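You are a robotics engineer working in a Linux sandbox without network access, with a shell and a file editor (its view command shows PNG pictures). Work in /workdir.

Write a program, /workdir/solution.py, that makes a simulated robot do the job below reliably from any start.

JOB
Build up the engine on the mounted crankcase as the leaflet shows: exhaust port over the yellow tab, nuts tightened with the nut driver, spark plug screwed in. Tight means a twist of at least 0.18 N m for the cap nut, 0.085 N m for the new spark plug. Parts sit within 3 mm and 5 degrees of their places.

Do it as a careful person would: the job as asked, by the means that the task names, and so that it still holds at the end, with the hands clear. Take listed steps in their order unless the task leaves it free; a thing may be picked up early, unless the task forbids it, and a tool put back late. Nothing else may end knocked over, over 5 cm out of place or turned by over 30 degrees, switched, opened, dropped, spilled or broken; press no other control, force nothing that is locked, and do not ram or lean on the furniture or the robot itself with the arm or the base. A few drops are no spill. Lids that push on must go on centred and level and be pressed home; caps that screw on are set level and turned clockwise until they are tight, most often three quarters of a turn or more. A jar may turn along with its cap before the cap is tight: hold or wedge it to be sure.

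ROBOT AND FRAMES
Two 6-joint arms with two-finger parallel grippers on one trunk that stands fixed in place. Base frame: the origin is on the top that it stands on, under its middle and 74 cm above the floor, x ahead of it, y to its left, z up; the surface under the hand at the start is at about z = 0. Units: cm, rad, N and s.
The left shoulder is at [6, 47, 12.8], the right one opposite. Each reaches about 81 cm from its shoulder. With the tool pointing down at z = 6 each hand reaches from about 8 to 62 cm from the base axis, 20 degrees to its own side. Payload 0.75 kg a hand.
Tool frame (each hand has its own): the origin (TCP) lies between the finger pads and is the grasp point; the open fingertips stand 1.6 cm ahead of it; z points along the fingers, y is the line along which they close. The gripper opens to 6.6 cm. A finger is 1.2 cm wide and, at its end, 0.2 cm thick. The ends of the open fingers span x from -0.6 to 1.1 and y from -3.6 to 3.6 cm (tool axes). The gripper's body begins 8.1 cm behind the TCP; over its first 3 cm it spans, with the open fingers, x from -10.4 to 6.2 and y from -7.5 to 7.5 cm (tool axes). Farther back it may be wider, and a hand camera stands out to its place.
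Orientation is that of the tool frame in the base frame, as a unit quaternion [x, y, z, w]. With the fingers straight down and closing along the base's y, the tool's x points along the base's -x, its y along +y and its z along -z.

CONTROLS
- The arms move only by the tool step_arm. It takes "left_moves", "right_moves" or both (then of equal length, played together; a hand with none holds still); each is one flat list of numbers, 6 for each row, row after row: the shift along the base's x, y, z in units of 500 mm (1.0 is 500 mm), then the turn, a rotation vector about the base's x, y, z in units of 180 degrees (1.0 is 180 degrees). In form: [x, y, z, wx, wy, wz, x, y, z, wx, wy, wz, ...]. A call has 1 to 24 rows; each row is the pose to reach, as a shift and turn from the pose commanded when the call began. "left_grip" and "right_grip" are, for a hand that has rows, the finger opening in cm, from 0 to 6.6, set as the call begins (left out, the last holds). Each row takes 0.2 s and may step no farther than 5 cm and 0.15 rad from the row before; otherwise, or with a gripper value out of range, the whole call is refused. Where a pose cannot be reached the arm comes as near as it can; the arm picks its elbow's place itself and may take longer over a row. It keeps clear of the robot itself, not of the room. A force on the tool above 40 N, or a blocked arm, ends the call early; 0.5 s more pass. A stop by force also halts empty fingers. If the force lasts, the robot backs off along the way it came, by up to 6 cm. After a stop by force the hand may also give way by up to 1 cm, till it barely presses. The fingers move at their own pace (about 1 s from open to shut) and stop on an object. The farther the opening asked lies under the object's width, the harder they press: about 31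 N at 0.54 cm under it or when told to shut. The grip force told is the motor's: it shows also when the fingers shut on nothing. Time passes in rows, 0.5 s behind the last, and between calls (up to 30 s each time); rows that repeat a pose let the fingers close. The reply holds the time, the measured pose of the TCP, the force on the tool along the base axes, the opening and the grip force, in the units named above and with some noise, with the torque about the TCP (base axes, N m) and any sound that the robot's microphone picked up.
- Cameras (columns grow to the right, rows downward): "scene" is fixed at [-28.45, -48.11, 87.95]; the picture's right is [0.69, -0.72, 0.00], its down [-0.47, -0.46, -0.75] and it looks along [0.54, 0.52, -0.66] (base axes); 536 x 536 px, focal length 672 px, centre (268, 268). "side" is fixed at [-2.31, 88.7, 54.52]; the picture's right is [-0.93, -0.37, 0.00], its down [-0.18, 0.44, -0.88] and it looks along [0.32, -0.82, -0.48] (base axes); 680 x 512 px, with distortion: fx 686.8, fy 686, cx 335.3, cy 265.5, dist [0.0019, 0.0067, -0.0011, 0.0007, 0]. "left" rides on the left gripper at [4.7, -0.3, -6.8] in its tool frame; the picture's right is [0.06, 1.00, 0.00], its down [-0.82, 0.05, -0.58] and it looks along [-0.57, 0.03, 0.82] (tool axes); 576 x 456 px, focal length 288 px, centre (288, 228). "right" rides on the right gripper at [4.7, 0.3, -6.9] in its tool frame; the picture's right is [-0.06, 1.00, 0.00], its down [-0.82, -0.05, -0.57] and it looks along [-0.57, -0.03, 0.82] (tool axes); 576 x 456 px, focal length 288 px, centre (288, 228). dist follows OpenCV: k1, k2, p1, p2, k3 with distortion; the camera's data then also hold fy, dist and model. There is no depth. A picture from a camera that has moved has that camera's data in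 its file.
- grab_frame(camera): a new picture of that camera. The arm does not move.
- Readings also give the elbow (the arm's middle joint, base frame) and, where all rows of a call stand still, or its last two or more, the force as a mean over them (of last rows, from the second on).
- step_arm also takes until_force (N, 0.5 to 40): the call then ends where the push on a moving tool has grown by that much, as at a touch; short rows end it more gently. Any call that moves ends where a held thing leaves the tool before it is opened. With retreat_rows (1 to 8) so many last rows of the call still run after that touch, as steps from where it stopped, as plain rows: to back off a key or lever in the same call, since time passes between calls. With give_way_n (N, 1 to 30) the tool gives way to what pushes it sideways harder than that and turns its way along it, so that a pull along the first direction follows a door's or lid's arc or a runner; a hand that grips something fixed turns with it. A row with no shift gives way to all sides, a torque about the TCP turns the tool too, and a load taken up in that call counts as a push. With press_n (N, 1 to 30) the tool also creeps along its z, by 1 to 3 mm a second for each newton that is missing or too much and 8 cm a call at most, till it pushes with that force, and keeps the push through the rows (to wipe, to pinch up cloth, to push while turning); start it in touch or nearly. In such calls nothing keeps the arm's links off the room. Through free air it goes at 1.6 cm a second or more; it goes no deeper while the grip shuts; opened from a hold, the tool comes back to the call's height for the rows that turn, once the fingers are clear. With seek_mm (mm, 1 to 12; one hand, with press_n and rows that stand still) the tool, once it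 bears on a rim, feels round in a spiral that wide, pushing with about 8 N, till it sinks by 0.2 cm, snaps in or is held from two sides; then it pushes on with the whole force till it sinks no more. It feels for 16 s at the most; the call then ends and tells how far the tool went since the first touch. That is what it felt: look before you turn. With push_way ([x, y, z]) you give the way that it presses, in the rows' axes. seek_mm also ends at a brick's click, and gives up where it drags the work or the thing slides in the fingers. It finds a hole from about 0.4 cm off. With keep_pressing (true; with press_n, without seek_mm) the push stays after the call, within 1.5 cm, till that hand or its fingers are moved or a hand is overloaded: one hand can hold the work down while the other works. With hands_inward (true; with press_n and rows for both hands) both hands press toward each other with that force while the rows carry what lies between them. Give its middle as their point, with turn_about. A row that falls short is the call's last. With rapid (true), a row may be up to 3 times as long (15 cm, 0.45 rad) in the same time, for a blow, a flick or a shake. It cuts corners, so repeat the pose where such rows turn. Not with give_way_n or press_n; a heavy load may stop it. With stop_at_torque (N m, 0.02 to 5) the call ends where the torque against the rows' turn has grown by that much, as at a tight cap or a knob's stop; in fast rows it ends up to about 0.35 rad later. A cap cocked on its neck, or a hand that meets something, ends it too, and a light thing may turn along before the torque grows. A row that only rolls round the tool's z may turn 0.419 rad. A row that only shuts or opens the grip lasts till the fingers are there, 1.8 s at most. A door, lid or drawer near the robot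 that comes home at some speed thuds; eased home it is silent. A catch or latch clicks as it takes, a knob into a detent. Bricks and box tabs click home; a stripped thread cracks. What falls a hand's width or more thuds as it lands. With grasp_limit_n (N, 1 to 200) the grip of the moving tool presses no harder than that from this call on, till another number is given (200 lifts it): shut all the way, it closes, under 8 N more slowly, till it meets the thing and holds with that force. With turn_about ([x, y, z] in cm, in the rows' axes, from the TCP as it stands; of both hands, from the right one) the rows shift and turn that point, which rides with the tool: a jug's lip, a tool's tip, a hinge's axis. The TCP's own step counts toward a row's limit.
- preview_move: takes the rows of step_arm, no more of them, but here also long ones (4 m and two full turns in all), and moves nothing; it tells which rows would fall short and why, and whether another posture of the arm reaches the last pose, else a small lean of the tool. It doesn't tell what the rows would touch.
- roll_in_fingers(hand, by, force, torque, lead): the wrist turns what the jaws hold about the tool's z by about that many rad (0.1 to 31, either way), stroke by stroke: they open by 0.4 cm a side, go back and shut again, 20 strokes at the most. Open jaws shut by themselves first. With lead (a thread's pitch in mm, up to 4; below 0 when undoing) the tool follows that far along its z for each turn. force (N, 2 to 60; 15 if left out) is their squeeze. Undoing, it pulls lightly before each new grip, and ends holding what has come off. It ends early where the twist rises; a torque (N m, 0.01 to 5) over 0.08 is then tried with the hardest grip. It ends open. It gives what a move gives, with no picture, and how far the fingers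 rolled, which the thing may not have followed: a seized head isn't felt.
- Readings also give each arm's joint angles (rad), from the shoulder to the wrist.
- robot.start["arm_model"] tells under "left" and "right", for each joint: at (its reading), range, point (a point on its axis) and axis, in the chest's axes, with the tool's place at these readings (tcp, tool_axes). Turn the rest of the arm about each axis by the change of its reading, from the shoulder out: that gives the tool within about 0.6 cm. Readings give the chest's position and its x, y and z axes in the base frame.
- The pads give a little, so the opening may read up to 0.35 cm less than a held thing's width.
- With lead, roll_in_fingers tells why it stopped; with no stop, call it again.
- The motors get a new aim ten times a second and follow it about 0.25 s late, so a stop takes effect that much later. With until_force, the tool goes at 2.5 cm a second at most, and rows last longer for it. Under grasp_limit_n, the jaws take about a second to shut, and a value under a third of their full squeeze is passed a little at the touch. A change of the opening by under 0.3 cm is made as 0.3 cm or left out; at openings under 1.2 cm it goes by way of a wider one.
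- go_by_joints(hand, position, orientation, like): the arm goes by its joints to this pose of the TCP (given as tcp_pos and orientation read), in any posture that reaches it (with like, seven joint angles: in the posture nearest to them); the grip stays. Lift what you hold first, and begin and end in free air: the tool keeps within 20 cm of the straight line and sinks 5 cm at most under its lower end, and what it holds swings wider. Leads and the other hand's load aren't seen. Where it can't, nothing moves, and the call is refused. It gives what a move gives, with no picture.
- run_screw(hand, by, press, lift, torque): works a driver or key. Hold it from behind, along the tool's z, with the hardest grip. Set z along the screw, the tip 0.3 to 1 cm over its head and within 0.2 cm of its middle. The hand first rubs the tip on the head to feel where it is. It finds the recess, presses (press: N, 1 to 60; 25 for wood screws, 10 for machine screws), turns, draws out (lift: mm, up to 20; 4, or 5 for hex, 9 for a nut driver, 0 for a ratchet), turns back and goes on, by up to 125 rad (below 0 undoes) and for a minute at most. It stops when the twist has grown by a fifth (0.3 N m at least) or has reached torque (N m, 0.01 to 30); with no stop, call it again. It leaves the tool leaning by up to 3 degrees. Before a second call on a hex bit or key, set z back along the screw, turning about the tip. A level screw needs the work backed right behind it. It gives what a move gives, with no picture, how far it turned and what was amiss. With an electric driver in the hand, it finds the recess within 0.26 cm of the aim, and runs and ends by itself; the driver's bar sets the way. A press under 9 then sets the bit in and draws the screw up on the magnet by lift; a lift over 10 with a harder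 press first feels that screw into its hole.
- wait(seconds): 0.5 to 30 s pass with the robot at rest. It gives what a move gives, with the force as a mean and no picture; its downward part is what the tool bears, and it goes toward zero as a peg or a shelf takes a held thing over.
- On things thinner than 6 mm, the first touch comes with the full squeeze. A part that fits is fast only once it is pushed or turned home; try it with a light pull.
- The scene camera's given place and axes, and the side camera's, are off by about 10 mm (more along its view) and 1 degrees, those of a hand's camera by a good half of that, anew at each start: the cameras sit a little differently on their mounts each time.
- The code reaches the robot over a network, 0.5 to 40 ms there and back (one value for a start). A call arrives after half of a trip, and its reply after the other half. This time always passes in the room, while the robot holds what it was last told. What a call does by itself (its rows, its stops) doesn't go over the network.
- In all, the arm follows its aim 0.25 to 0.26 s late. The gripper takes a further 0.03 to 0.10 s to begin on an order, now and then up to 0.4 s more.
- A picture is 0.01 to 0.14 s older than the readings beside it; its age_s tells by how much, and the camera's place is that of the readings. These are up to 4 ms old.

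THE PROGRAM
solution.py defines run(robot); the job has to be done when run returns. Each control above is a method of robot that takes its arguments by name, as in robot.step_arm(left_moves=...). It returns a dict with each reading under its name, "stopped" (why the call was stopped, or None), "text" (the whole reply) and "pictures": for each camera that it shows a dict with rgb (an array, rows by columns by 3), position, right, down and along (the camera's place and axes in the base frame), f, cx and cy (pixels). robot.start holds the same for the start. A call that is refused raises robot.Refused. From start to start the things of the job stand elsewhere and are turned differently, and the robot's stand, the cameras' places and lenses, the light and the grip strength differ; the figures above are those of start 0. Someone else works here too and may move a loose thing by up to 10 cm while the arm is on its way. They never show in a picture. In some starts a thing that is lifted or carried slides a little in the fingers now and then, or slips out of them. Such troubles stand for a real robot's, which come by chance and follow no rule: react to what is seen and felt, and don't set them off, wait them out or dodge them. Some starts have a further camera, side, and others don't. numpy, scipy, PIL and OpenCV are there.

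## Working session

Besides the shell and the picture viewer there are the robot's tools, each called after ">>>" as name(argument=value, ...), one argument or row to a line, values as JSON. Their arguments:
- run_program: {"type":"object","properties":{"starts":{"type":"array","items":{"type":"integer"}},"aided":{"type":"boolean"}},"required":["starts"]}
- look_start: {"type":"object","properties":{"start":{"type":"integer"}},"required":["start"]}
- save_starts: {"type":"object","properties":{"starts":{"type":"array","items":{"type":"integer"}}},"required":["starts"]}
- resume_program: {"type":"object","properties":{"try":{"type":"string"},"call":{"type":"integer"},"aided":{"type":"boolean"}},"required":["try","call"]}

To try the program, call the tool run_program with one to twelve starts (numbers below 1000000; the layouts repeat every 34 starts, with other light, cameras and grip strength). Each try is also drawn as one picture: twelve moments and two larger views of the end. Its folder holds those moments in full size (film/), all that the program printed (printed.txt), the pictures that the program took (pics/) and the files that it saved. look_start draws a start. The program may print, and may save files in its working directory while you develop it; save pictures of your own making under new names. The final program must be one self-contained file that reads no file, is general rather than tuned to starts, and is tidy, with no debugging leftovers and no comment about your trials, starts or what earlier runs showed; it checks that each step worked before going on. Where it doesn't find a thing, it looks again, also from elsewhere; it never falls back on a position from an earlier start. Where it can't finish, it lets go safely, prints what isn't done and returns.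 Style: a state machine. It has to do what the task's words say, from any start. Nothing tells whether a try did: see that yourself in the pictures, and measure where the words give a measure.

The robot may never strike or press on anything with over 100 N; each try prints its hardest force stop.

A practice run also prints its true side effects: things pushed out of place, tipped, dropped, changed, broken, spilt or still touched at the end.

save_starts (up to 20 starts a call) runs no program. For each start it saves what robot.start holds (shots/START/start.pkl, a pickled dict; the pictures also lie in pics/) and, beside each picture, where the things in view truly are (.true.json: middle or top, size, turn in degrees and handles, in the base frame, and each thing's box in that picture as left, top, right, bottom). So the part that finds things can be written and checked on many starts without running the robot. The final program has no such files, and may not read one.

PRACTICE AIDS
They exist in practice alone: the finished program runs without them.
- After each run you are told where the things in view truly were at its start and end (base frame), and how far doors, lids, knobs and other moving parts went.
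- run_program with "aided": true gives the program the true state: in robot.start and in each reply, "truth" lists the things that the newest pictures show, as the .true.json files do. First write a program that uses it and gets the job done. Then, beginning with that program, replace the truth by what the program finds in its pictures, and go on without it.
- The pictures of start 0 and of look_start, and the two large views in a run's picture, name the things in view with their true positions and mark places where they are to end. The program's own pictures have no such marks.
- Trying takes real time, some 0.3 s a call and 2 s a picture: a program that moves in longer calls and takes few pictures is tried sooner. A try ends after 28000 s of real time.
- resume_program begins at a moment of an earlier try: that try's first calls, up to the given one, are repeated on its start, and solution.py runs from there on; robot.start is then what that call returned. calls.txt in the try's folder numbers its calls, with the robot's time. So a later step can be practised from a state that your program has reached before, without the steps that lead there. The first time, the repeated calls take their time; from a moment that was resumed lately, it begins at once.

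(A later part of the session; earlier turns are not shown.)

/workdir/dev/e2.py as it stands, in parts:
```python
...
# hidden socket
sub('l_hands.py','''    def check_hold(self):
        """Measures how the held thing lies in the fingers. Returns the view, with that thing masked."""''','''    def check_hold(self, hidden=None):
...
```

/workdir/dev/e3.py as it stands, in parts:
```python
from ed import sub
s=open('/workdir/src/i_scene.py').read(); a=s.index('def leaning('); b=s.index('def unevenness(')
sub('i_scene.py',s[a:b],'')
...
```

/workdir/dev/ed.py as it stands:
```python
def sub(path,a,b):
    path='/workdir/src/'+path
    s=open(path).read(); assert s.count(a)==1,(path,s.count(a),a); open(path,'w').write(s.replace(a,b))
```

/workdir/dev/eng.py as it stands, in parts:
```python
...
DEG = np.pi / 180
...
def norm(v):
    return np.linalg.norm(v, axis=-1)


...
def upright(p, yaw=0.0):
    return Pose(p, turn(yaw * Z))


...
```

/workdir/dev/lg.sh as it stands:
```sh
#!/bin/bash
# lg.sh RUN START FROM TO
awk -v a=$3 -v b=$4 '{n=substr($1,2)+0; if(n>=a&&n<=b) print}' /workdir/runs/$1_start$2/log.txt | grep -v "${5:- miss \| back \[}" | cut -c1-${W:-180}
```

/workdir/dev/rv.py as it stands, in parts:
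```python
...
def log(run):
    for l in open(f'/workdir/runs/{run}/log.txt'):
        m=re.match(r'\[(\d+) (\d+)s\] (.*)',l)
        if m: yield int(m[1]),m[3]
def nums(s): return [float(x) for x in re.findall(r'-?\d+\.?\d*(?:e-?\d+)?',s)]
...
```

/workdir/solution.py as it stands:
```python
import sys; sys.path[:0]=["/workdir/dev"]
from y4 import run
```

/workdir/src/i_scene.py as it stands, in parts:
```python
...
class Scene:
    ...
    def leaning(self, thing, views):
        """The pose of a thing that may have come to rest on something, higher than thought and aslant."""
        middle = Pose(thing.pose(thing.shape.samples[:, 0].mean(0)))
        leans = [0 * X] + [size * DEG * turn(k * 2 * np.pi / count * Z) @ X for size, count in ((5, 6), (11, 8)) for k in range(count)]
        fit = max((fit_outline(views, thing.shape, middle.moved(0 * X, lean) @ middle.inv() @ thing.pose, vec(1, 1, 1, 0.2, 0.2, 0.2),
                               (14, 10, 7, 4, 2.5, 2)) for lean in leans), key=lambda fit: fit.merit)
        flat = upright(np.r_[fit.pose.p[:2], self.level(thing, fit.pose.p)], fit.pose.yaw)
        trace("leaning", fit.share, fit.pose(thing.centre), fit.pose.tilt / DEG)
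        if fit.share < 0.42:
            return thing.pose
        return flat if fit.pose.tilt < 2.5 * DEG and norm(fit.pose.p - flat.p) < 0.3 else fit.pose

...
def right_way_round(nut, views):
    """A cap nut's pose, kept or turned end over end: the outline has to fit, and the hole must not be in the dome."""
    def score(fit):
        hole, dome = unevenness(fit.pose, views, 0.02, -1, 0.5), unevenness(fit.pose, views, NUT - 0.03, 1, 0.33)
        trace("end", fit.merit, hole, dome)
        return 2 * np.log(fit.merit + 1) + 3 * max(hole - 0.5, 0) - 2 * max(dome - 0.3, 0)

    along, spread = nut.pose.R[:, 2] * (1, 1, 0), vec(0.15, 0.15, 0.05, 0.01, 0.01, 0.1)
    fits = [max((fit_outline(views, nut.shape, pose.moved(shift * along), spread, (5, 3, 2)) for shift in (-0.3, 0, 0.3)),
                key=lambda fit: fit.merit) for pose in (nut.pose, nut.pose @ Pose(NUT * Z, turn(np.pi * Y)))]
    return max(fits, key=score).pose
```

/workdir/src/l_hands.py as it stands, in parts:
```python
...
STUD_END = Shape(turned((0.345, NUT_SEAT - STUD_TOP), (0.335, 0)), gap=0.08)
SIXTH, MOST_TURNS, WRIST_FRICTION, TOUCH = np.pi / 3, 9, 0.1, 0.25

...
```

```bash
cd /workdir/dev; python3 - <<'EOF'
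from ed import sub
sub('i_scene.py','''        return flat if fit.pose.tilt < 2.5 * DEG and norm(fit.pose.p - flat.p) < 0.3 else fit.pose''','''        return flat if thing is not self.driver and norm(fit.pose.p - flat.p) < 0.22 else fit.pose''')
sub('l_hands.py','9, 0.1, 0.25','9, 0.1, 0.35')
EOF
cat > w24.py <<'EOF'
from rv import *
R=sys.argv[1]
for run in sorted(glob.glob(f'/workdir/runs/{R}_start*')):
    run=run.split('/')[-1]; step=None; S={}; order=[]
    for n,l in log(run):
        if l.startswith('== '):
            step=' '.join(l.split()[2:])
            if step not in S: S[step]=dict(n0=n,take=0,carry=0,tr=0,tight=[],tg=0); order.append(step)
            S[step]['take']+=l.startswith('== take')
        elif step:
            d=S[step]; d['n1']=n
            d['carry']+=l.startswith('carry'); d['tr']+=l.startswith('TROUBLE')
            if l.startswith('tight after'): d['tight'].append(round(nums(l)[0]))
            if l.startswith('tighten 2.0'): d['tg']+=1
    print(run[4:],' | '.join('%s t%dc%d%s%s'%(k.split()[0][:2]+k.split()[-1][:2],d['take'],d['carry'],'!'*d['tr'],(' %s/%d'%(d['tight'],d['tg']) if d['tg'] else '')) for k in order for d in [S[k]] if k and k!='[]'))
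EOF
python3 w24.py 020; n=$(grep -m1 "TROUBLE" ../runs/020_start27/log.txt | sed 's/^\[\([0-9]*\).*/\1/'); W=200 ./lg.sh 020 27 $((n-25)) $((n+30)) ' miss \|anchor\|look$'
```

```text
start15 figa t1c1 | fiba t1c1 | figa t1c1 | fihe t1c1 | st1 t1c1 | st2 t1c1 | st3 t1c1 | st4 t1c1 | ti1 t1c1 [2124]/1 | ti2 t1c1 [2063]/1 | ti3 t1c1 [2069]/1 | ti4 t1c1 [2128]/1 | puba t1c1 | scpl t1c1 [1083]/1
start16 figa t1c1 | fiba t1c1 | figa t1c1 | fihe t1c1 | st1 t1c1 | st2 t1c1 | st3 t1c1 | st4 t1c1 | ti1 t1c1 [2125]/1 | ti2 t1c1 [2121]/1 | ti3 t1c1 [2137]/1 | ti4 t1c1 [2124]/1 | puba t1c1 | scpl t1c1 [1071]/1
start17 figa t1c1! | fiba t1c1 | figa t1c1 | fihe t1c1 | st1 t1c1 | st2 t1c1 | st3 t1c1 | st4 t1c1 | ti1 t1c1 [2125]/1 | ti2 t1c1 [2065]/1 | ti3 t1c1 [2130]/1 | ti4 t1c1 [2128]/1 | puba t1c1 | scpl t1c3 [1075]/1
start19 figa t1c1 | fiba t1c1 | figa t1c1 | fihe t1c1 | st1 t1c1 | st2 t1c1 | st3 t1c2 | st4 t1c3 | ti1 t1c1 [2062]/1 | ti2 t1c1 [2126]/1 | ti3 t1c1 [2134]/1 | ti4 t1c1 [2146]/1 | puba t1c6! | scpl t1c1 [1097]/1
start20 figa t1c1 | fiba t1c1 | figa t1c1 | fihe t1c1 | st1 t1c1 | st2 t1c1 | st3 t1c1 | st4 t1c1 | ti1 t1c1 [2140]/1 | ti2 t1c1 [2134]/1 | ti3 t1c1 [2133]/1 | ti4 t1c1 [2130]/1 | puba t1c2 | scpl t1c1 [1087]/1
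start21 figa t1c1 | fiba t3c2!! | figa t1c1 | fihe t1c1 | st1 t1c1 | st2 t1c1 | st3 t1c1 | st4 t1c1 | ti1 t1c1 [2070]/1 | ti2 t1c1 [2064]/1 | ti3 t1c1 [2131]/1 | ti4 t1c1 [2071]/1 | puba t1c1 | scpl t1c1 [1055]/1
start24 figa t1c1 | fiba t1c1 | figa t4c1!!!!
start27 figa t1c1 | fiba t1c1 | figa t1c1 | fihe t1c1 | st1 t1c1 | st2 t2c2! | st3 t1c1 | st4 t1c1 | ti1 t1c1 [2125]/1 | ti2 t1c1 [2129]/1 | ti3 t1c1 [2128]/1 | ti4 t1c1 [2067]/1 | puba t1c1 | scpl t1c1 [1131]/1
start28 figa t1c1 | fiba t3c2!! | figa t2c1! | fihe t1c1 | st1 t1c1 | st2 t1c1 | st3 t1c1 | st4 t1c1 | ti1 t1c1 [2128]/1 | ti2 t1c1 [2129]/1 | ti3 t1c1 [2135]/1 | ti4 t1c1 [2129]/1 | puba t1c1 | scpl t1c1 [1079]/1
start29 figa t1c1 | fiba t1c1 | figa t1c1 | fihe t1c1 | st1 t1c1 | st2 t1c1 | st3 t1c1 | st4 t1c1 | ti1 t0c0!!!!!!! | scpl t1c1 [1085]/1
start30 figa t1c1 | fiba t1c1 | figa t1c1 | fihe t1c1 | st1 t1c1 | st2 t1c1 | st3 t1c1 | st4 t1c1 | ti1 t1c1 [2184]/1 | ti2 t1c1 [2128]/1 | ti3 t1c1 [2131]/1 | ti4 t1c1 [2128]/1 | puba t1c1 | scpl t1c1 [1071]/1
start33 figa t1c1 | fiba t2c2 | figa t1c1 | fihe t1c1 | st1 t1c1 | st2 t1c1 | st3 t1c1 | st4 t1c1 | ti1 t1c1 [2123]/1 | ti2 t1c1 [2132]/1 | ti3 t1c1 [2131]/1 | ti4 t1c1 [2133]/1 | puba t1c1 | scpl t1c1 [1078]/2
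[225 387s] entered [ 0.32 -0.01  0.17] [  3.1 -11.9   2.1]
[226 388s] pulled 0.4 0.015 [  2.9  -2.2 -10.1] 1.24
[227 389s] pulled 0.8 0.028 [  2.8   3.7 -15.2] 1.24
[228 390s] released [ 0.31 -0.01  0.17]
[231 393s]    truth [19.8, -0.2, 18.2] [17.4, 18.9] yaw -167.0 tilt 0 mine [20.23 -0.18 18.03]
[231 393s] confirm cap nut 1 0.637 138.262 tint 0.0 [-0.03 -0.05  0.37] [-0.23  0.82 -1.01]
[231 393s] == decide start cap nut 1
[231 393s] off seat [-0.03 -0.05  0.37] [-0.37  1.06 -1.68]
[231 393s] == advance start cap nut 1
[231 393s] SNAP 5 call 231 real 1090
[231 393s] == find start cap nut 2
[235 404s]    truth [33.8, 11.3, 0.7] [0.0, 1.5] yaw 12.0 tilt 0 mine [34.14 11.36  0.72]
[237 407s]    truth [33.8, 11.3, 0.7] [0.0, 1.5] yaw 12.0 tilt 0 mine [34.14 11.36  0.72]
[237 407s] located cap nut 2 0.63 0.718
[237 407s] end 102.659 0.0 0.221
[237 407s] end 107.484 0.275 0.0
[237 407s] confirm cap nut 2 0.665 144.373 tint 0.0 [ 0.   -0.   -0.02] [-0.05 -0.16  2.68]
[237 407s] == decide start cap nut 2
[237 407s] off seat [  9.64   7.18 -15.92] [139.89 112.79   0.87]
[237 407s] == take start cap nut 2
[237 407s] plan right 5.041 1.5 1.2 tilts 44.781 45.0 False
[241 444s]    truth [33.8, 11.3, 0.7] [0.0, 1.5] yaw 12.0 tilt 0 mine [34.15 11.31  0.68]
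[241 444s] confirm cap nut 2 0.74 129.489 tint 0.0 [-0.01  0.02 -0.02] [-0.11  0.88 -1.38]
[247 451s] gripped 1.42 1.5 [-0.01 -0.1   0.29]
[249 452s]    truth [33.9, 11.3, 3.0] [2.3, 3.7] yaw 12.0 tilt 0 mine [34.25 11.33  2.92]
[249 452s] in hand [-0.27  0.02 -0.13] [-0.12 30.92  0.07] 0.783 79.122 1.42
[249 452s] == put start cap nut 2
[249 452s] TROUBLE the cap nut 2 can't be put in its place as it is held
[249 452s] == recover start cap nut 2
[252 454s]    truth [33.9, 11.4, 3.2] [2.4, 3.9] yaw 12.0 tilt 1 mine [34.24 11.47  3.12]
[252 454s] in hand [0. 0. 0.] [-0.05 -0.42  0.07] 0.781 79.638 1.42
[252 454s] == set_down start cap nut 2
[252 454s] == put start cap nut 2
[252 454s] carry 0.109
[255 457s]    truth [35.7, 6.1, 2.9] [1.9, 3.8] yaw 11.0 tilt 30 mine [36.09  6.14  2.79]
[255 457s] in hand [ 0.01 -0.    0.  ] [-0.03 -0.51  0.05] 0.819 82.726 1.42
[259 461s] probe [ 0.1  -0.01  0.17] asked -0.15 [-0.5 -0.9  8.2]
[260 462s] probe [0.12 0.1  0.11] asked -0.15 [ 5.4  6.8 11.9]
[260 462s] released [0.12 0.1  0.11]
[262 466s] == find start cap nut 2
[265 474s]    truth [35.9, 5.4, 0.7] [0.0, 1.5] yaw 12.0 tilt 0 mine [36.    6.    0.72]
[267 478s]    truth [35.9, 5.4, 0.7] [0.0, 1.5] yaw 12.0 tilt 0 mine [36.    6.    0.72]
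[267 478s] located cap nut 2 0.552 0.625
[267 478s] end 144.734 0.0 0.205
[267 478s] end 77.101 0.269 0.0
[267 478s] confirm cap nut 2 0.651 233.713 tint 0.0 [-0. -0. -0.] [ 0.08 -0.01  0.05]
[267 478s] == decide start cap nut 2
[267 478s] off seat [ 11.85   1.24 -17.35] [ 0.06  0.19 -5.28]
[267 478s] == take start cap nut 2
[267 478s] plan left 0.871 1.3 0.0 tilts 0.195 0.276 True
[270 485s]    truth [35.9, 5.4, 0.7] [0.0, 1.5] yaw 12.0 tilt 0 mine [36.36  5.37  0.71]
[270 485s] confirm cap nut 2 0.744 144.411 tint 0.0 [-0.05  0.03  0.  ] [-0.1  -0.13  1.29]
[275 491s] gripped 1.24 1.3 [ 0.04 -0.1   0.27]
[277 492s]    truth [36.0, 5.4, 2.8] [2.0, 3.5] yaw 11.0 tilt 0 mine [36.36  5.42  2.74]
[277 492s] in hand [-0.03  0.01 -0.  ] [ 0.02 -0.18  0.01] 0.672 55.75 1.24
[277 492s] == put start cap nut 2
[277 492s] carry 0.944
```

```bash
cd /workdir/dev; python3 - <<'EOF'
from ed import sub
sub('i_scene.py','''    """A cap nut's pose, kept or turned end over end: the outline has to fit, and the hole must not be in the dome."""''','''    """A cap nut's pose, kept or turned end over end. The outline and the hole tell; in doubt it stands upright."""''')
sub('i_scene.py','- 2 * max(dome - 0.3, 0)','- 2 * max(dome - 0.3, 0) + 0.6 * fit.pose.R[2, 2]')
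EOF
seg(){ awk -v a="$3" -v b="$4" '$0~a{f=1} $0~b{if(f)exit} f' ../runs/$1_start$2/log.txt | grep -v ' miss \|anchor\|look$' | cut -c1-170; }; seg 020 33 "== put fit the barrel" "SNAP 2"; echo; seg 020 17 "== put screw in" "== screw"; echo; seg 020 19 "== put start cap nut 4" "SNAP 8"
```

```text
[125 249s] == put fit the barrel
[125 249s] carry 0.067
[129 258s]    truth [38.3, 12.3, 4.6] [1.9, 7.3] yaw -90.0 tilt 0 mine [38.89 12.04  4.59]
[129 258s] in hand [ 0.03 -0.    0.  ] [ 0.09  0.34 -0.04] 0.833 169.852 5.95
[132 260s] probe [-0.13  0.04 -0.04] asked -0.15 [ 3.3 -7.6 13. ]
[132 260s] released [-0.13  0.04 -0.04]
[134 264s] == find fit the barrel
[136 266s]    truth [38.2, 12.2, 2.7] [0.0, 5.4] yaw -90.0 tilt 0 mine [39.  12.   2.7]
[136 266s] confirm barrel 0.961 224.836 tint 0.682 [-0.17  0.03 -0.05] [ 0.03 -0.12 -0.09]
[136 266s] == decide fit the barrel
[136 266s] off seat [11.88 15.17 -9.95] [-0.1  -0.1   0.37]
[136 266s] == take fit the barrel
[136 266s] plan left 0.317 6.0 0.0 tilts 14.966 14.867 True
[139 272s]    truth [38.2, 12.2, 2.7] [0.0, 5.4] yaw -90.0 tilt 0 mine [38.82 12.03  2.65]
[139 272s] confirm barrel 0.972 227.433 tint 0.209 [-0.03 -0.    0.01] [-0.05  0.31 -0.02]
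[146 280s] gripped 5.95 6.0 [-0.06  0.2  -0.17]
[148 281s]    truth [38.1, 12.3, 4.4] [1.7, 7.1] yaw -89.0 tilt 0 mine [38.72 12.23  4.32]
[148 281s] in hand [ 0.13 -0.02  0.02] [ 0.43  0.01 -0.77] 0.931 190.921 5.95
[148 281s] == put fit the barrel
[148 281s] carry 0.202
[151 286s]    truth [26.5, -2.9, 22.1] [19.4, 24.8] yaw -90.0 tilt 0 mine [27.04 -3.06 22.07]
[151 286s] in hand [-0.01  0.01 -0.  ] [-0.1  -0.09 -0.02] 0.851 175.385 5.95
[158 292s] probe [0.01 0.02 6.76] asked 7.0 [  8.6 -16.3   3.9]
[159 292s]    truth [26.5, -3.0, 19.4] [16.7, 22.1] yaw -90.0 tilt 0 mine [26.97 -3.15 19.35]
[159 292s] in hand [-0.  0. -0.] [-0.01 -0.02 -0.02] 0.852 175.599 5.95
[160 294s] probe [-0.    0.03  5.52] asked 5.85 [  7.8 -17.3   2.1]
[161 295s] probe [-0.01  0.06  4.3 ] asked 4.55 [  8.2 -14.8   1.9]
[162 296s] probe [0.02 0.02 3.02] asked 3.25 [  5.2 -14.1   0.5]
[163 297s] probe [0.04 0.07 1.7 ] asked 1.95 [  6.5 -14.8   1. ]
[164 299s] probe [0.04 0.08 0.6 ] asked 0.65 [  7.1 -13.4   0.4]
[165 300s] probe [ 0.03  0.07 -0.01] asked -0.15 [  6.7 -13.    2.8]
[165 300s] released [ 0.03  0.07 -0.01]
[168 304s]    truth [26.4, -3.0, 12.7] [10.0, 15.4] yaw -90.0 tilt 0 mine [26.95 -3.15 12.6 ]
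[168 304s] confirm barrel 0.873 204.382 tint 0.424 [-0.09  0.06 -0.04] [-0.22  0.32  0.06]
[168 304s] == decide fit the barrel
[168 304s] off seat [-0.09  0.06 -0.04] [-0.22  0.32  0.06]
[168 304s] == advance fit the barrel

[714 1409s] == put screw in the spark plug
[714 1409s] carry 1.513
[718 1421s]    truth [31.8, -7.9, 22.9] [19.9, 25.8] yaw 120.0 tilt 2 mine [31.79 -7.72 22.83]
[718 1421s] in hand [ 0.09 -0.01 -0.04] [0.07 3.48 0.4 ] 0.735 155.084 2.06
[718 1421s] head [ 0.11 -0.06 -0.07] 0.268 0.787 89.764
[724 1427s] probe [-0.06  0.1   0.72] asked 0.05 [-1.7 -4.   7.9]
[725 1428s] carry 1.396
[727 1429s]    truth [31.9, -7.9, 22.7] [19.7, 25.6] yaw 121.0 tilt 2 mine [31.7  -7.8  22.76]
[727 1429s] in hand [-0.01  0.01 -0.  ] [-0.11 -0.16 -0.05] 0.756 160.927 2.06
[727 1429s] head [ 0.1  -0.04 -0.04] 0.004 0.768 80.689
[733 1435s] probe [0.01 0.08 0.73] asked 0.05 [-0.4 -3.4 10.1]
[734 1437s] carry 1.401
[736 1438s]    truth [31.9, -7.8, 22.7] [19.8, 25.6] yaw 121.0 tilt 2 mine [31.76 -7.78 22.79]
[736 1438s] in hand [ 0.01  0.   -0.01] [-0.05  0.11 -0.06] 0.719 151.618 2.06
[736 1438s] head [ 0.11 -0.04 -0.08] 0.059 0.781 83.558
[745 1447s] probe [-0.05  0.13  0.81] asked 0.05 [-1.  -4.9 10.2]
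[746 1451s]   > step_arm {'press_n': 7, 'push_way': [0, 0, -1], 'seek_mm': 4} | stopped in row 2 (right hand): it sank and bears again, or is held from two sides; the com
[748 1453s] probe [-0.01  0.01  0.15] asked -0.15 [-10.  -12.9   6.1]
[748 1453s] released [-0.07 -0.05  0.15]
[751 1457s]    truth [32.1, -8.1, 20.2] [17.3, 23.1] yaw 120.0 tilt 0 mine [31.87 -7.84 20.22]
[751 1457s] confirm spark plug 0.858 222.212 tint 0.252 [ 0.03 -0.09  0.16] [ 0.34 -0.24  0.52]
[751 1457s] == decide screw in the spark plug
[751 1457s] off seat [ 0.03 -0.09  0.16] [ 0.34 -0.24  0.58]

[355 581s] == put start cap nut 4
[355 581s] carry 1.358
[358 586s]    truth [34.1, -5.1, 20.3] [19.5, 21.1] yaw -29.0 tilt 8 mine [34.19 -5.29 20.32]
[358 586s] in hand [ 0.   -0.01  0.01] [ 0.01 -0.26 -0.03] 0.831 72.271 1.24
[358 586s] head [ 0.08 -0.06  0.01] 0.059 0.784 153.615
[358 586s] stud [0. 0. 0.] 0.0 0.0
[362 590s] probe [0.06 0.03 0.15] asked -0.1 [ 9.3  6.3 16.5]
[364 593s] entered [ 0.01 -0.05  0.19] [7.6 6.3 5.4]
[365 594s] pulled 0.4 0.37 [-0.2  1.1 -5.4] 1.24
[366 596s] carry 1.331
[368 598s]    truth [34.0, -5.2, 20.3] [19.5, 21.2] yaw -44.0 tilt 6 mine [34.08 -5.41 20.36]
[368 598s] in hand [0.04 0.01 0.01] [0.02 0.32 0.01] 0.957 82.344 1.24
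[368 598s] head [ 0.1  -0.06  0.02] -0.128 0.773 152.204
[368 598s] stud [0. 0. 0.] 0.0 0.0
[374 604s] probe [0.04 0.01 0.15] asked -0.1 [11.5 11.   4.7]
[376 607s] entered [-0.05  0.01  0.17] [8.9 8.4 4.1]
[377 608s] pulled 0.4 0.482 [-0.8  1.2 -5.6] 1.24
[378 610s] carry 1.282
[380 612s]    truth [34.1, -5.2, 20.3] [19.5, 21.1] yaw -29.0 tilt 6 mine [34.16 -5.38 20.3 ]
[380 612s] in hand [0.03 0.01 0.01] [-0.09  1.13  0.12] 0.872 81.084 1.24
[380 612s] head [ 0.07 -0.08  0.04] -0.205 0.773 151.518
[380 612s] stud [0. 0. 0.] 0.0 0.0
[385 617s]   > step_arm {} | stopped in row 4 (right hand): the force on the tool passed its limit at 40 N (the readings are from after the stop); the commanded pose is n
[386 618s] probe [0.1  0.09 0.15] asked -0.1 [6.4 6.4 3.5]
[388 621s] entered [0.02 0.07 0.1 ] [ 9.5 10.   2.8]
[389 622s] pulled 0.4 0.015 [ -6.4  -1.7 -23. ] 1.24
[390 623s] released [0.02 0.06 0.1 ]
[393 626s]    truth [34.2, -5.1, 18.2] [17.4, 18.9] yaw -74.0 tilt 0 mine [34.13 -5.29 18.06]
[393 626s] confirm cap nut 4 0.823 157.107 tint 0.0 [ 0.05 -0.01 -0.15] [-0.17 -0.49  0.73]
[393 626s] == decide start cap nut 4
[393 626s] off seat [ 0.05 -0.01 -0.15] [-0.38 -0.31  0.3 ]
[393 626s] == advance start cap nut 4
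```

```bash
cd /workdir; ls; wc -l src/*; cat build.py; cat dev/y1.py; cat dev/harness.py
```

```text
__pycache__
build.py
dev
mont.py
pics
runs
shots
solution.py
src
start0
view
   117 src/a_geometry.py
   251 src/b_arm.py
   126 src/c_view.py
   147 src/d_calibrate.py
   123 src/e_outline.py
   149 src/f_things.py
    77 src/g_find.py
   121 src/h_plan.py
   182 src/i_scene.py
   131 src/j_plan.py
   228 src/k_cell.py
   315 src/l_hands.py
   171 src/m_job.py
  2138 total
import glob,sys
def source(): return ''.join(open(f).read() for f in sorted(glob.glob('/workdir/src/[a-z]_*.py')))
if __name__=='__main__':
    open('/workdir/dev/eng.py','w').write(source())
    if 'final' in sys.argv: open('/workdir/solution.py','w').write(source())
"""the whole job under the harness"""
from harness import *
import glob
KEY={'base gasket':'base gasket','barrel':'barrel','head gasket':'head gasket','head':'cylinder head','spark plug':'plug','nut driver':'teal'}
def hook(E,job,rob):
    look=E.Arm.look
    def l(s):
        v=look(s)
        if job.steps and job.hands.engine_error:
            th=job.step.thing; key=KEY.get(th.name,'cap nut'); h=job.hands.hold; p=h.where if h else th.pose
            T=[t for t in getattr(rob,'last_truth',[]) if key in t['name']]
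            if p is not None and T:
                t=min(T,key=lambda t:E.norm(np.array(t['centre'])-p(th.centre)))
                rob.trace('   truth',t['centre'],t['foot_top_z'],'yaw',t['yaw'],'tilt',t.get('tilt'),'mine',p(th.centre))
            else: rob.trace('   look')
        return v
    E.Arm.look=l
    adv=E.Job.advance; find=E.Job.find
    def advance(s):
        nxt=adv(s); snap(s,rob,'%d'%(14-len(s.steps)),nxt.__name__); return nxt
    E.Job.advance=advance
    sv=E.Job.survey
    def survey(s):
        nxt=sv(s); pickle.dump(strip(s,rob),open('views.pkl','wb')) if False else None; s.hands.views=[]; snap(s,rob,'0','find'); return nxt
    E.Job.survey=survey
def snap(job,rob,name,state):
    for a in job.hands.arms: a.robot=None
    r,job.refused=job.refused,None
    try: pickle.dump((job,rob.n,state),open(f'snap_{name}.pkl','wb'))
    finally:
        job.refused=r
        for a in job.hands.arms: a.robot=rob
    rob.trace('SNAP',name,'call',rob.n,'real %.0f'%(time.time()-rob.t0))
def start(robot,resume=None):
    E=load_module()
    if resume:
        job,n,state=pickle.load(open(resume,'rb')); rob=Proxy(robot,n); job.refused=robot.Refused
        for a in job.hands.arms: a.robot=rob
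        fresh=E.Scene()
        for a,b in zip(job.scene.things,fresh.things):
            pose=a.pose; a.__dict__.update(b.__dict__); a.pose=pose
        job.steps=E.leaflet_steps(job.scene)[-len(job.steps):]
    else:
        rob=Proxy(robot); job=E.Job(rob); state='survey'
    E.trace=rob.trace; record_moves(E); hook(E,job,rob)
    return E,job,rob,state
def limits(E,job,rob,minutes,tries=4):
    E.TRIES=tries; gu=E.Job.give_up; fn=E.Job.find
    def give_up(s):
        n=len(s.steps); nxt=gu(s)
        if len(s.steps)==n and 1<n<=10: s.steps=s.steps[-1:]; s.failures=0; s.tight=False; return s.find
        return nxt
    E.Job.give_up=give_up
    tr=E.trace
    def trace(*a):
        tr(*a)
        if a[0]=='==' and time.time()-rob.t0>60*minutes: raise TimeUp()
    E.trace=trace
class TimeUp(Exception): pass
def run(robot):
    E,job,rob,state=start(robot); limits(E,job,rob,85,7)
    try: job.run(getattr(job,state))
    except TimeUp: rob.trace('TIME UP')
    except Exception: rob.trace(traceback.format_exc()); raise
"""development harness: call counting, tracing, snapshots"""
import sys,os,pickle,time,importlib.util,traceback,json,gzip
import numpy as np
np.set_printoptions(suppress=True,linewidth=200,precision=2)
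sys.path[:0]=['/workdir','/workdir/dev']
class Proxy:
    def __init__(s,robot,n=0): s._r=robot; s.start=robot.start; s.Refused=robot.Refused; s.n=n; s.truth={}; s.t=robot.start.get('time',0); s.f=open('log.txt','w'); s.note(robot.start); s.t0=time.time()
    def note(s,o):
        s.t=o.get('time',s.t)
        if o.get('truth'): s.last_truth=o['truth']
    def __getattr__(s,name):
        fn=getattr(s._r,name)
        def call(**a):
            s.n+=1; o=fn(**a); s.note(o)
            if name not in('step_arm','grab_frame','go_by_joints') or o.get('stopped') or 'press_n' in a:
                extra=[l for l in o['text'].split('\n') if not l.startswith(('left','right','chest','time'))]
                s.trace('  >',name,{k:v for k,v in a.items() if 'moves' not in k},'|',o.get('stopped'),'|',' '.join(extra)[:400])
            elif 'sound' in o['text']: s.trace('  > sound',[l for l in o['text'].split('\n') if 'sound' in l])
            return o
        return call
    def trace(s,*a):
        print('[%d %.0fs]'%(s.n,s.t),*[round(float(x),3) if isinstance(x,(float,np.floating)) else x for x in a],file=s.f,flush=True)
def load_module():
    import build,types
    m=types.ModuleType('eng'); sys.modules['eng']=m; src=build.source(); open('eng_used.py','w').write(src); exec(compile(src,os.path.abspath('eng_used.py'),'exec'),m.__dict__); return m
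def snapshot(job,rob,name):
    for a in job.arms: a.robot=None
    try: pickle.dump((job,rob.n),open(f'snap_{name}.pkl','wb'))
    finally:
        for a in job.arms: a.robot=rob
    rob.trace('SNAP',name,'call',rob.n,'real %.0f'%(time.time()-rob.t0))
def restore(robot,path):
    job,n=pickle.load(open(path,'rb')); rob=Proxy(robot,n)
    for a in job.arms: a.robot=rob
    return job,rob
def start_number(): return int(os.getcwd().split('start')[-1].split('_')[0].split('/')[0])
def true_things(n):
    import glob
    T={}
    for f in glob.glob(f'/workdir/shots/{n%34}/pics/*.true.json'):
        for t in json.load(open(f))['things']: T[t['name'],tuple(t['centre'])]=t
    return list(T.values())

def record_moves(E):
    """log each play for the friction model"""
    play=E.Arm.play; f=open('moves.pkl','wb')
    def p(s,aims,grip=None,**o):
        q0=s.q.copy(); a0=s.ideal_joints(s.aim); r=play(s,aims,grip,**o)
        pickle.dump(dict(side=s.side,n=s.robot.n,q0=q0,a0=a0,aims=np.array([s.ideal_joints(a) for a in aims]),q=s.q.copy(),stop=r,opt=o,grip=grip,width=s.width,force=s.force,moment=s.reply[s.side+'_moment']),f); f.flush(); return r
    E.Arm.play=p
```

```bash
cd /workdir; cat src/m_job*; cat src/k_cell*
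```

```text
# ----------------------------------------------------------------------------- the job

# A step puts a thing in a place. With a torque it is then screwed down, by so much travel, till it is that tight.
Step = collections.namedtuple("Step", "words thing place torque travel", defaults=(0.0, 0.0))
NUT_TORQUE, NUT_START = 0.18, STUD_TOP - 0.2
PLUG_TORQUE, PLUG_START, PLUG_TRAVEL = 0.085, 0.7, 0.5
TRIES = 7


def leaflet_steps(scene):
    steps = []
    for part, height, count in ((scene.gaskets[0], DECK, 4), (scene.barrel, BARREL_SEAT, 1),
                                (scene.gaskets[1], HEAD_SEAT - GASKET, 4), (scene.head, HEAD_SEAT, 4)):
        place = Place(scene.crankcase, seats_round(height * Z, count), STUD_TOP - height, Hands.slip_on)
        steps.append(Step("fit the " + part.name, part, place))
    for nut, stud in zip(scene.nuts, STUDS):
        place = Place(scene.crankcase, seats_round(np.r_[stud, NUT_START], 24), 0.25, Hands.start_thread, 45 * DEG)
        steps.append(Step("start " + nut.name, nut, place))
    for nut in scene.nuts:
        place = Place(nut, seats_round(0 * Z, 6), NUT, Hands.engage)
        steps.append(Step("tighten " + nut.name, scene.driver, place, NUT_TORQUE, NUT_START - NUT_SEAT))
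    place = Place(scene.stand, seats_round(STAND_FLOOR * Z, 6), STAND_TOP - STAND_FLOOR, Hands.drop_in)
    steps.append(Step("put the driver back", scene.driver, place))
    place = Place(scene.head, seats_round((HEAD - PLUG_START) * Z, 24), PLUG_START, Hands.slip_on)
    return steps + [Step("screw in the spark plug", scene.plug, place, PLUG_TORQUE, PLUG_TRAVEL)]


class Job:
    """The state machine: each state is a method that returns the next state."""

    def __init__(self, robot):
        self.hands, self.refused = Hands(robot), robot.Refused
        self.scene = self.hands.scene
        self.steps, self.left_out = leaflet_steps(self.scene), []
        self.target, self.failures, self.tight = None, 0, False

    @property
    def step(self):
        return self.steps[0]

    def run(self, state):
        while state:
            trace("==", state.__name__, self.steps and self.step.words)
            try:
                state = state()
            except (Trouble, self.refused) as trouble:
                print("Trouble: %s." % trouble)
                trace("TROUBLE", trouble)
                self.failures += 1
                state = self.recover if self.failures < TRIES + 3 else self.report

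    def survey(self):
        self.hands.survey()
        self.hands.measure_crankcase()
        return self.find

    def find(self):
        thing = self.step.thing
        return self.decide if thing.pose is not None and self.hands.inspect(thing, self.failures > 0) else self.search

    def search(self):
        self.hands.search(self.step.thing)
        return self.decide

    def decide(self):
        """The thing has just been seen: is it in its place, and tight?"""
        thing, place = self.step.thing, self.step.place
        seat = min(place.seats(), key=lambda seat: norm(seat.to(thing.pose)[3:]))
        miss, square = seat.to(thing.pose), thing.turns == 4
        trace("off seat", miss[:3], miss[3:] / DEG)
        if norm(miss[:2]) > 0.6 or not -0.6 - self.step.travel < miss[2] < (0.45 if square else 0.65) \
                or thing.pose.tilt > 7 * DEG or (square and abs(miss[5]) > 8 * DEG):
            return self.take
        if self.step.torque and not self.tight:
            return self.screw
        thing.pose = upright(seat.p - self.step.travel * Z, seat.yaw if square else thing.pose.yaw)
        if place.base in self.scene.nuts:
            place.base.pose = thing.pose
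        return self.advance

    def advance(self):
        done = self.steps.pop(0)
        print("Done: %s." % done.words)
        self.failures, self.tight, self.hands.tried = 0, False, []
        if not self.steps:
            return self.finish
        return self.decide if self.step.thing is done.thing else self.find

    def take(self):
        thing, place = self.step.thing, self.step.place
        planner, lift = self.hands.planner(thing), max(self.scene.lift_for(thing, thing.pose), LEAST_LIFT)
        plan, self.target = planner.transfer(thing.pose, place, lift), place
        if plan is None:
            self.failures += 1
            plan = planner.relay(thing.pose, place, lift) if self.failures < TRIES else None
            if plan is None:
                raise Trouble("no hand can take the %s as it lies" % thing.name)
            self.target = Place(None, [plan.seat])
        trace("plan", plan.arm.side, plan.cost, plan.grasp.width, plan.grasp.cost, "tilts", *(np.arccos(-(p @ plan.grasp.tool).R[2, 2]) / DEG for p in (thing.pose, plan.seat)), self.target is place)
        self.hands.take(thing, plan.arm, plan.grasp)
        return self.put

    def put(self):
        arm = self.hands.put(self.target)
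        if self.failures >= TRIES and self.target is not self.step.place:
            return self.give_up
        return self.check(arm) if self.target is self.step.place else self.find

    def check(self, arm):
        return self.decide if self.hands.confirm(self.step.thing, [arm.look()], 0.2, 0.3, 0.03) else self.find

    def screw(self):
        step = self.step
        arm = self.hands.screw(step.thing, step.place.seats()[0].raised(-step.travel), step.torque)
        self.tight = True
        return self.check(arm)

    def recover(self):
        """Gets the hands into a known state, and chooses how to go on."""
        hands, hold = self.hands, self.hands.hold
        for arm in hands.arms:
            arm.anchor()
        if hands.still_holds():
            hands.lift_out()
            fits = hands.planner(hold.thing).best_seat(hold.arm, hold.grasp, self.target)[0] < np.inf
            return self.put if fits and self.failures < TRIES and self.failures % 3 else self.set_down
        if hold:
            near = min([hold.origin, *self.target.seats()], key=lambda pose: norm(pose.to(hold.where)))
            hold.thing.pose = near if norm(near.to(hold.where)[:2]) < 1.5 else upright(hold.where.p * (1, 1, 0))
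        if hands.around:
            hands.let_go()
        if self.failures >= TRIES or not self.steps:
            return self.give_up
        return self.find if hands.engine_error else self.survey

    def set_down(self):
        """Puts the held thing back where it lay, else on the table, if need be just as it hangs in the fingers."""
        hold, thing = self.hands.hold, self.hands.hold.thing
        planner, hanging = self.hands.planner(thing), Pose(R=pointing_down(0)) @ hold.pose
        hanging = hanging.raised(0.3 - min(hanging(thing.points)[:, 2].min(), -TIP_Z))
        choices = itertools.chain([] if self.scene.rim(thing, hold.origin) else [[hold.origin]],
                                  *(planner.free_places(hold.where.p, rests) for rests in (thing.rests, [hanging])))
        for place in map(planner.stop_at, choices):
            if planner.best_seat(hold.arm, hold.grasp, place)[0] < np.inf:
                self.target = place
                return self.put
        raise Trouble("there is no place to set down the %s" % thing.name)

    def give_up(self):
        """Only a driver that won't go back into its stand does not end the job."""
        if not self.steps or self.step.place.base is not self.scene.stand:
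            return self.finish
        self.left_out.append(self.steps.pop(0))
        self.failures = 0
        return self.find

    def finish(self):
        for arm in self.hands.arms:
            self.hands.park(arm)
        return self.report

    def report(self):
        words = [step.words for step in self.left_out + self.steps]
        print("Not done: %s." % "; ".join(words) if words else "The engine is built.")


def run(robot):
    job = Job(robot)
    job.run(job.survey)


# ----------------------------------------------------------------------------- moving about and looking

# Poses of the left hand that together show its half of the table: x, y, z, yaw, pitch and lean.
SURVEY = [(37, 44, 30, 90, -5, 0), (29, 17, 30, 80, 25, 0), (17, 22, 30, 40, 25, 0), (28, 33, 30, -30, -5, -15),
          (30, 36, 30, -90, 25, 15), (16, 13, 30, 160, -5, 0), (38, 16, 30, 180, 25, 15), (35, 25, 30, 180, 25, 0)]
ANY_PITCH, ANY_TURN = (15, 0, 28, -12, -25), (0, 20, -20, 45, -45, 90, -90, 135, -135, 180)


class Hold:
    """A thing in a hand: its pose in the tool's frame, and the tool's axes that were level and upright when it was taken."""

    def __init__(self, arm, thing):
        self.arm, self.thing, self.width, self.origin = arm, thing, arm.width, thing.pose
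        self.pose = arm.tool.inv() @ thing.pose
        self.pose.p[1] -= self.pose(thing.centre)[1]
        up = unit(arm.tool.R[2] * (1, 0, 1))
        self.axes, self.pads = np.c_[np.cross(Y, up), Y, up], self.pose(thing.grip.height * Z)

    @property
    def grasp(self):
        return Grasp(self.pose.inv(), self.width, 0)

    @property
    def where(self):
        return self.arm.tool @ self.pose

    def tool_for(self, seat, height):
        """The hand's pose that has the thing at a height over a seat."""
        return seat.raised(height) @ self.pose.inv()

    def guesses(self, lost):
        """Poses that the thing may have slid or swung to in the fingers; if it is lost, it may have slid all the way."""
        thing, pose, (along, _, up) = self.thing, self.pose, self.axes.T
        guesses = [pose.moved(shift * along) for shift in (0.2, -0.2)] + [pose @ upright(0 * Z, SIXTH / 2)] * (thing.turns == 6)
        if not thing.small:
            room = 2 * thing.centre[2] - pose.local(self.pads)[2]
            guesses += [pose.moved(-drop * up) for drop in np.arange(-1.2, room if lost else min(room, 1.3), 0.3)]
        angles = np.outer(np.arange(8, 41 if thing.small else 65, 8), (DEG, -DEG)).ravel()
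        return guesses + [Pose(self.pads, turn(angle * Y)) @ Pose(-self.pads) @ pose for angle in angles]

    def measure(self, view):
        """Fits the thing's pose to a view of this hand's camera."""
        thing, before = self.thing, self.pose

        def fit_from(guess, reaches=(6, 4, 2.5, 2) if thing.small else (16, 12, 8, 6, 4, 2.5, 2)):
            return fit_outline([view], thing.shape, view.tool @ guess, thing.grip.play, reaches, view.tool.R @ self.axes)

        for _ in range(3):
            near = max(fit_from(self.pose, (4, 2.5, 2)), fit_from(self.pose), key=lambda fit: fit.merit)
            guesses = self.guesses(near.share < 0.45) if thing.small or near.share < 0.8 else []
            far = max(map(fit_from, guesses), key=lambda fit: fit.merit, default=near)
            best = far if far.merit > (1.15 if thing.small else 1.06) * near.merit else near
            if best.share > 0.3:
                self.pose = view.tool.inv() @ best.pose
            if best is near or thing.small or not 0.3 < best.share < 0.6:
                break
        trace("in hand", before.to(self.pose)[:3], before.to(self.pose)[3:] / DEG, best.share, best.count, self.arm.width)
        return best


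class Lookout:
    """Moves the hands among the things, and finds the things with the hands' cameras."""

    def __init__(self, robot):
        self.arms = [Arm(robot, "left"), Arm(robot, "right")]
        self.scene, self.hold = Scene(), None
        self.views, self.finger_views = [], []
        self.engine_error = {}

    def other(self, arm):
        return self.arms[arm.side == "left"]

    def park(self, arm):
        goal = Pose((30, -50 * arm.sign, 32), pointing_down(0))
        if norm(arm.tool.p - goal.p) > 5:
            self.travel(arm, goal)

    def travel(self, arm, goal, grip=None):
        """Takes a hand, with what it holds, to a pose on a clear way."""
        if goal.p[1] * arm.sign > -32:
            self.park(self.other(arm))
        carried = [self.hold.thing] if self.hold else []
        load = self.hold.pose(self.hold.thing.points) if self.hold and self.hold.arm is arm else None
        room = Room(self.scene.bulk(*carried) + arm_boxes(self.other(arm)))
        for margin in (2.5, 1.8, 1.2, 0.8, 0.5):
            way = route(arm, room, goal, max(arm.width, grip or 0), load, margin)
            if way:
                trace("   route", margin, len(way)) if margin < 2.5 else None
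                for q in way:
                    arm.swing(arm.tool_at(q), grip, margin / 2.5)
                return
        raise Trouble("the %s arm has no clear way" % arm.side)

    def sweep(self, shift=0.0):
        """Views of the whole table from high above, by one hand after the other."""
        views = []
        for arm in self.arms:
            self.park(arm)
        for arm in self.arms:
            mirror = -arm.sign
            for k, (x, y, z, yaw, pitch, lean) in enumerate(SURVEY):
                tilt = pointing_down(mirror * (yaw + 4 * shift) * DEG, pitch * DEG, mirror * lean * DEG)
                arm.swing(Pose((x, mirror * (y + shift), z), tilt), OPEN)
                views.append(arm.look())
                if k == 0 and len(self.finger_views) < 2:
                    arm.set_grip(2.0)
                    self.finger_views.append(arm.look())
                    arm.set_grip(OPEN)
            arm.swing(Pose((30, 50 * mirror, 32), pointing_down(0)))
        return views

    def viewpoint(self, arm, point, yaw, distance, pitches=ANY_PITCH, turns=ANY_TURN):
        """A clear pose from which the arm's camera sees the point, with the hand as near to the yaw as may be."""
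        room = Room(self.scene.bulk())
        for farther, aside, pitch in itertools.product((0, 4, 9), turns, pitches):
            R, eye = pointing_down(yaw + aside * DEG, pitch * DEG), arm.camera_on_tool()
            tool = Pose(point - R @ eye((distance + farther) * unit(vec(0, -0.3, 1))), R)
            sight = np.linspace(point, tool(eye.p), 24)
            inside = room.distance(sight) < 0
            if strain(arm, tool) < 0.5 and room.clearance(arm, tool, OPEN) > 1.5 and not inside[np.argmin(inside):].any():
                return tool
        return None

    def look_at(self, point, distance, asides=(0,), yaw=None, **options):
        """Views of a point by the nearer hand, turned aside from a yaw or from the way that it reaches out."""
        for arm in sorted(self.arms, key=lambda arm: norm(arm.shoulder - point)):
            ahead, views = np.arctan2(*(point - arm.shoulder)[1::-1]) if yaw is None else yaw, []
            for aside in asides:
                tool = self.viewpoint(arm, point, ahead + aside * DEG, distance, **options)
                if tool is not None:
                    self.travel(arm, tool, OPEN)
                    views.append(arm.look())
            if views:
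                return views
        return []

    def survey(self):
        """Calibrates the arms and finds the things."""
        for arm in self.arms:
            arm.anchor()
        self.views += self.sweep(len(self.views) / 8)
        calibrate(self.arms, self.views, self.finger_views)
        self.scene.find_all(self.views)

    def measure_crankcase(self):
        """Takes close views of the studs from all round, and notes how each arm is off there."""
        crankcase, close = self.scene.crankcase, []
        point = crankcase.pose((0, 0, 14.5))
        for arm in self.arms:
            outward = np.arctan2(*(point - arm.shoulder)[1::-1])
            for aside, pitches in ((0, (-10, -25)), (60, (10, -10, -25)), (120, (25, 35)), (-60, (-10, -25)), (-120, (25, 35))):
                tool = self.viewpoint(arm, point, outward + aside * DEG, 15, pitches, np.sign(aside) * vec(0, -15, -30))
                if tool is not None:
                    self.travel(arm, tool, OPEN)
                    close.append(arm.look())
        calibrate(self.arms, self.views + close, self.finger_views)
        fit = fit_outline(close, crankcase.shape, crankcase.pose, vec(1, 1, 0.1, 0.002, 0.002, 0.1), (10, 8, 6, 4, 3, 2))
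        trace("crank", fit.pose.p, fit.pose.yaw / DEG, fit.share, len(close))
        if fit.share < 0.35:
            raise Trouble("the studs are not to be seen")
        crankcase.pose = fit.pose
        for arm in self.arms:
            own = [view for view in close if view.arm is arm] or close
            seen = fit_outline(own, crankcase.shape, fit.pose, vec(0.2, 0.2, 0.2, 0.003, 0.003, 0.02), (3, 2, 2)).pose
            self.engine_error[arm.side] = seen @ fit.pose.inv()
            trace("crank", arm.side, fit.pose.to(seen)[:3])

    def confirm(self, thing, views, shift=0.3, rise=0.05, tilt=0.01, least=0.42):
        """Refits a thing near its known pose. Returns whether the views show it there."""
        guesses = [thing.pose] + [thing.pose.moved(0.7 * shift * way) for way in (X, Y, -X, -Y)]
        reaches = (5, 3, 2) if thing.small else (10, 7, 4, 2.5, 2)
        fit = max((fit_outline(views, thing.shape, guess, vec(shift, shift, rise, tilt, tilt, 0.1), reaches) for guess in guesses),
                  key=lambda fit: fit.merit)
        tint = self.scene.tint(thing, fit.pose, views)
        trace("confirm", thing.name, fit.share, fit.count, "tint", tint, thing.pose.to(fit.pose)[:3], thing.pose.to(fit.pose)[3:] / DEG)
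        if fit.share < least or fit.count < 15 or (thing in self.scene.gaskets and tint < 0.15):
            return False
        thing.pose = fit.pose
        return True

    def inspect(self, thing, disturbed):
        """Looks closely at where a thing should be, and measures how it lies. Returns whether it is there."""
        point = thing.pose(thing.centre)
        if not thing.small:
            views = self.look_at(point, 11 + thing.radius, (0, 90) if disturbed else (0,),
                                 pitches=(-25, -15, -35) if thing is self.scene.driver else ANY_PITCH)
            if views and disturbed:
                thing.pose = self.scene.leaning(thing, views)
            return bool(views) and self.confirm(thing, views, 0.6, 0.1)
        views = self.look_at(point, 12, (0, 90))
        if not views or point[2] > DECK:
            return bool(views) and self.confirm(thing, views, 0.2, 0.3)
        fit = self.scene.locate(thing, Chart(views, point[:2] - thing.radius - 1.2, point[:2] + thing.radius + 1.2, 0.05), 2)
        if fit is None or fit.trust < 0.3:
            return False
        for nut in self.scene.nuts:
            if nut.pose is not None and norm(nut.pose(nut.centre) - fit.pose(thing.centre)) < 1:
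                nut.pose = None
        thing.pose = fit.pose
        return thing is self.scene.plug or self.tell_ends(thing, views)

    def tell_ends(self, nut, views):
        """Finds out at which end a cap nut is open."""
        axis = nut.pose.R[:, 2]
        if abs(axis[2]) < 0.7:
            for way in (axis, -axis):
                views = views + self.look_at(nut.pose(nut.centre), 12, yaw=np.arctan2(way[1], way[0]),
                                             pitches=(-20, -10, -30), turns=(0, 20, -20, 35, -35))
        nut.pose = right_way_round(nut, views)
        return self.confirm(nut, views, 0.15)

    def search(self, thing):
        """Looks for a thing round its last place, then all over the table."""
        for near in ([] if thing.pose is None else [thing.pose(thing.centre) * (1, 1, 0)]) + [None]:
            if near is None:
                chart = Chart(self.sweep(3.0), *TABLE, 0.14)
            else:
                chart = Chart(self.look_at(near, 24, (0, 100, -100)), near[:2] - 15, near[:2] + 15, 0.12)
            for pose in self.scene.candidates(thing, chart) if chart.views else []:
                thing.pose = pose
                if self.inspect(thing, disturbed=True):
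                    return
                self.scene.dismissed.append(pose(thing.centre))
            thing.pose = None
        self.scene.dismissed = []
        raise Trouble("the %s is nowhere to be seen" % thing.name)
```

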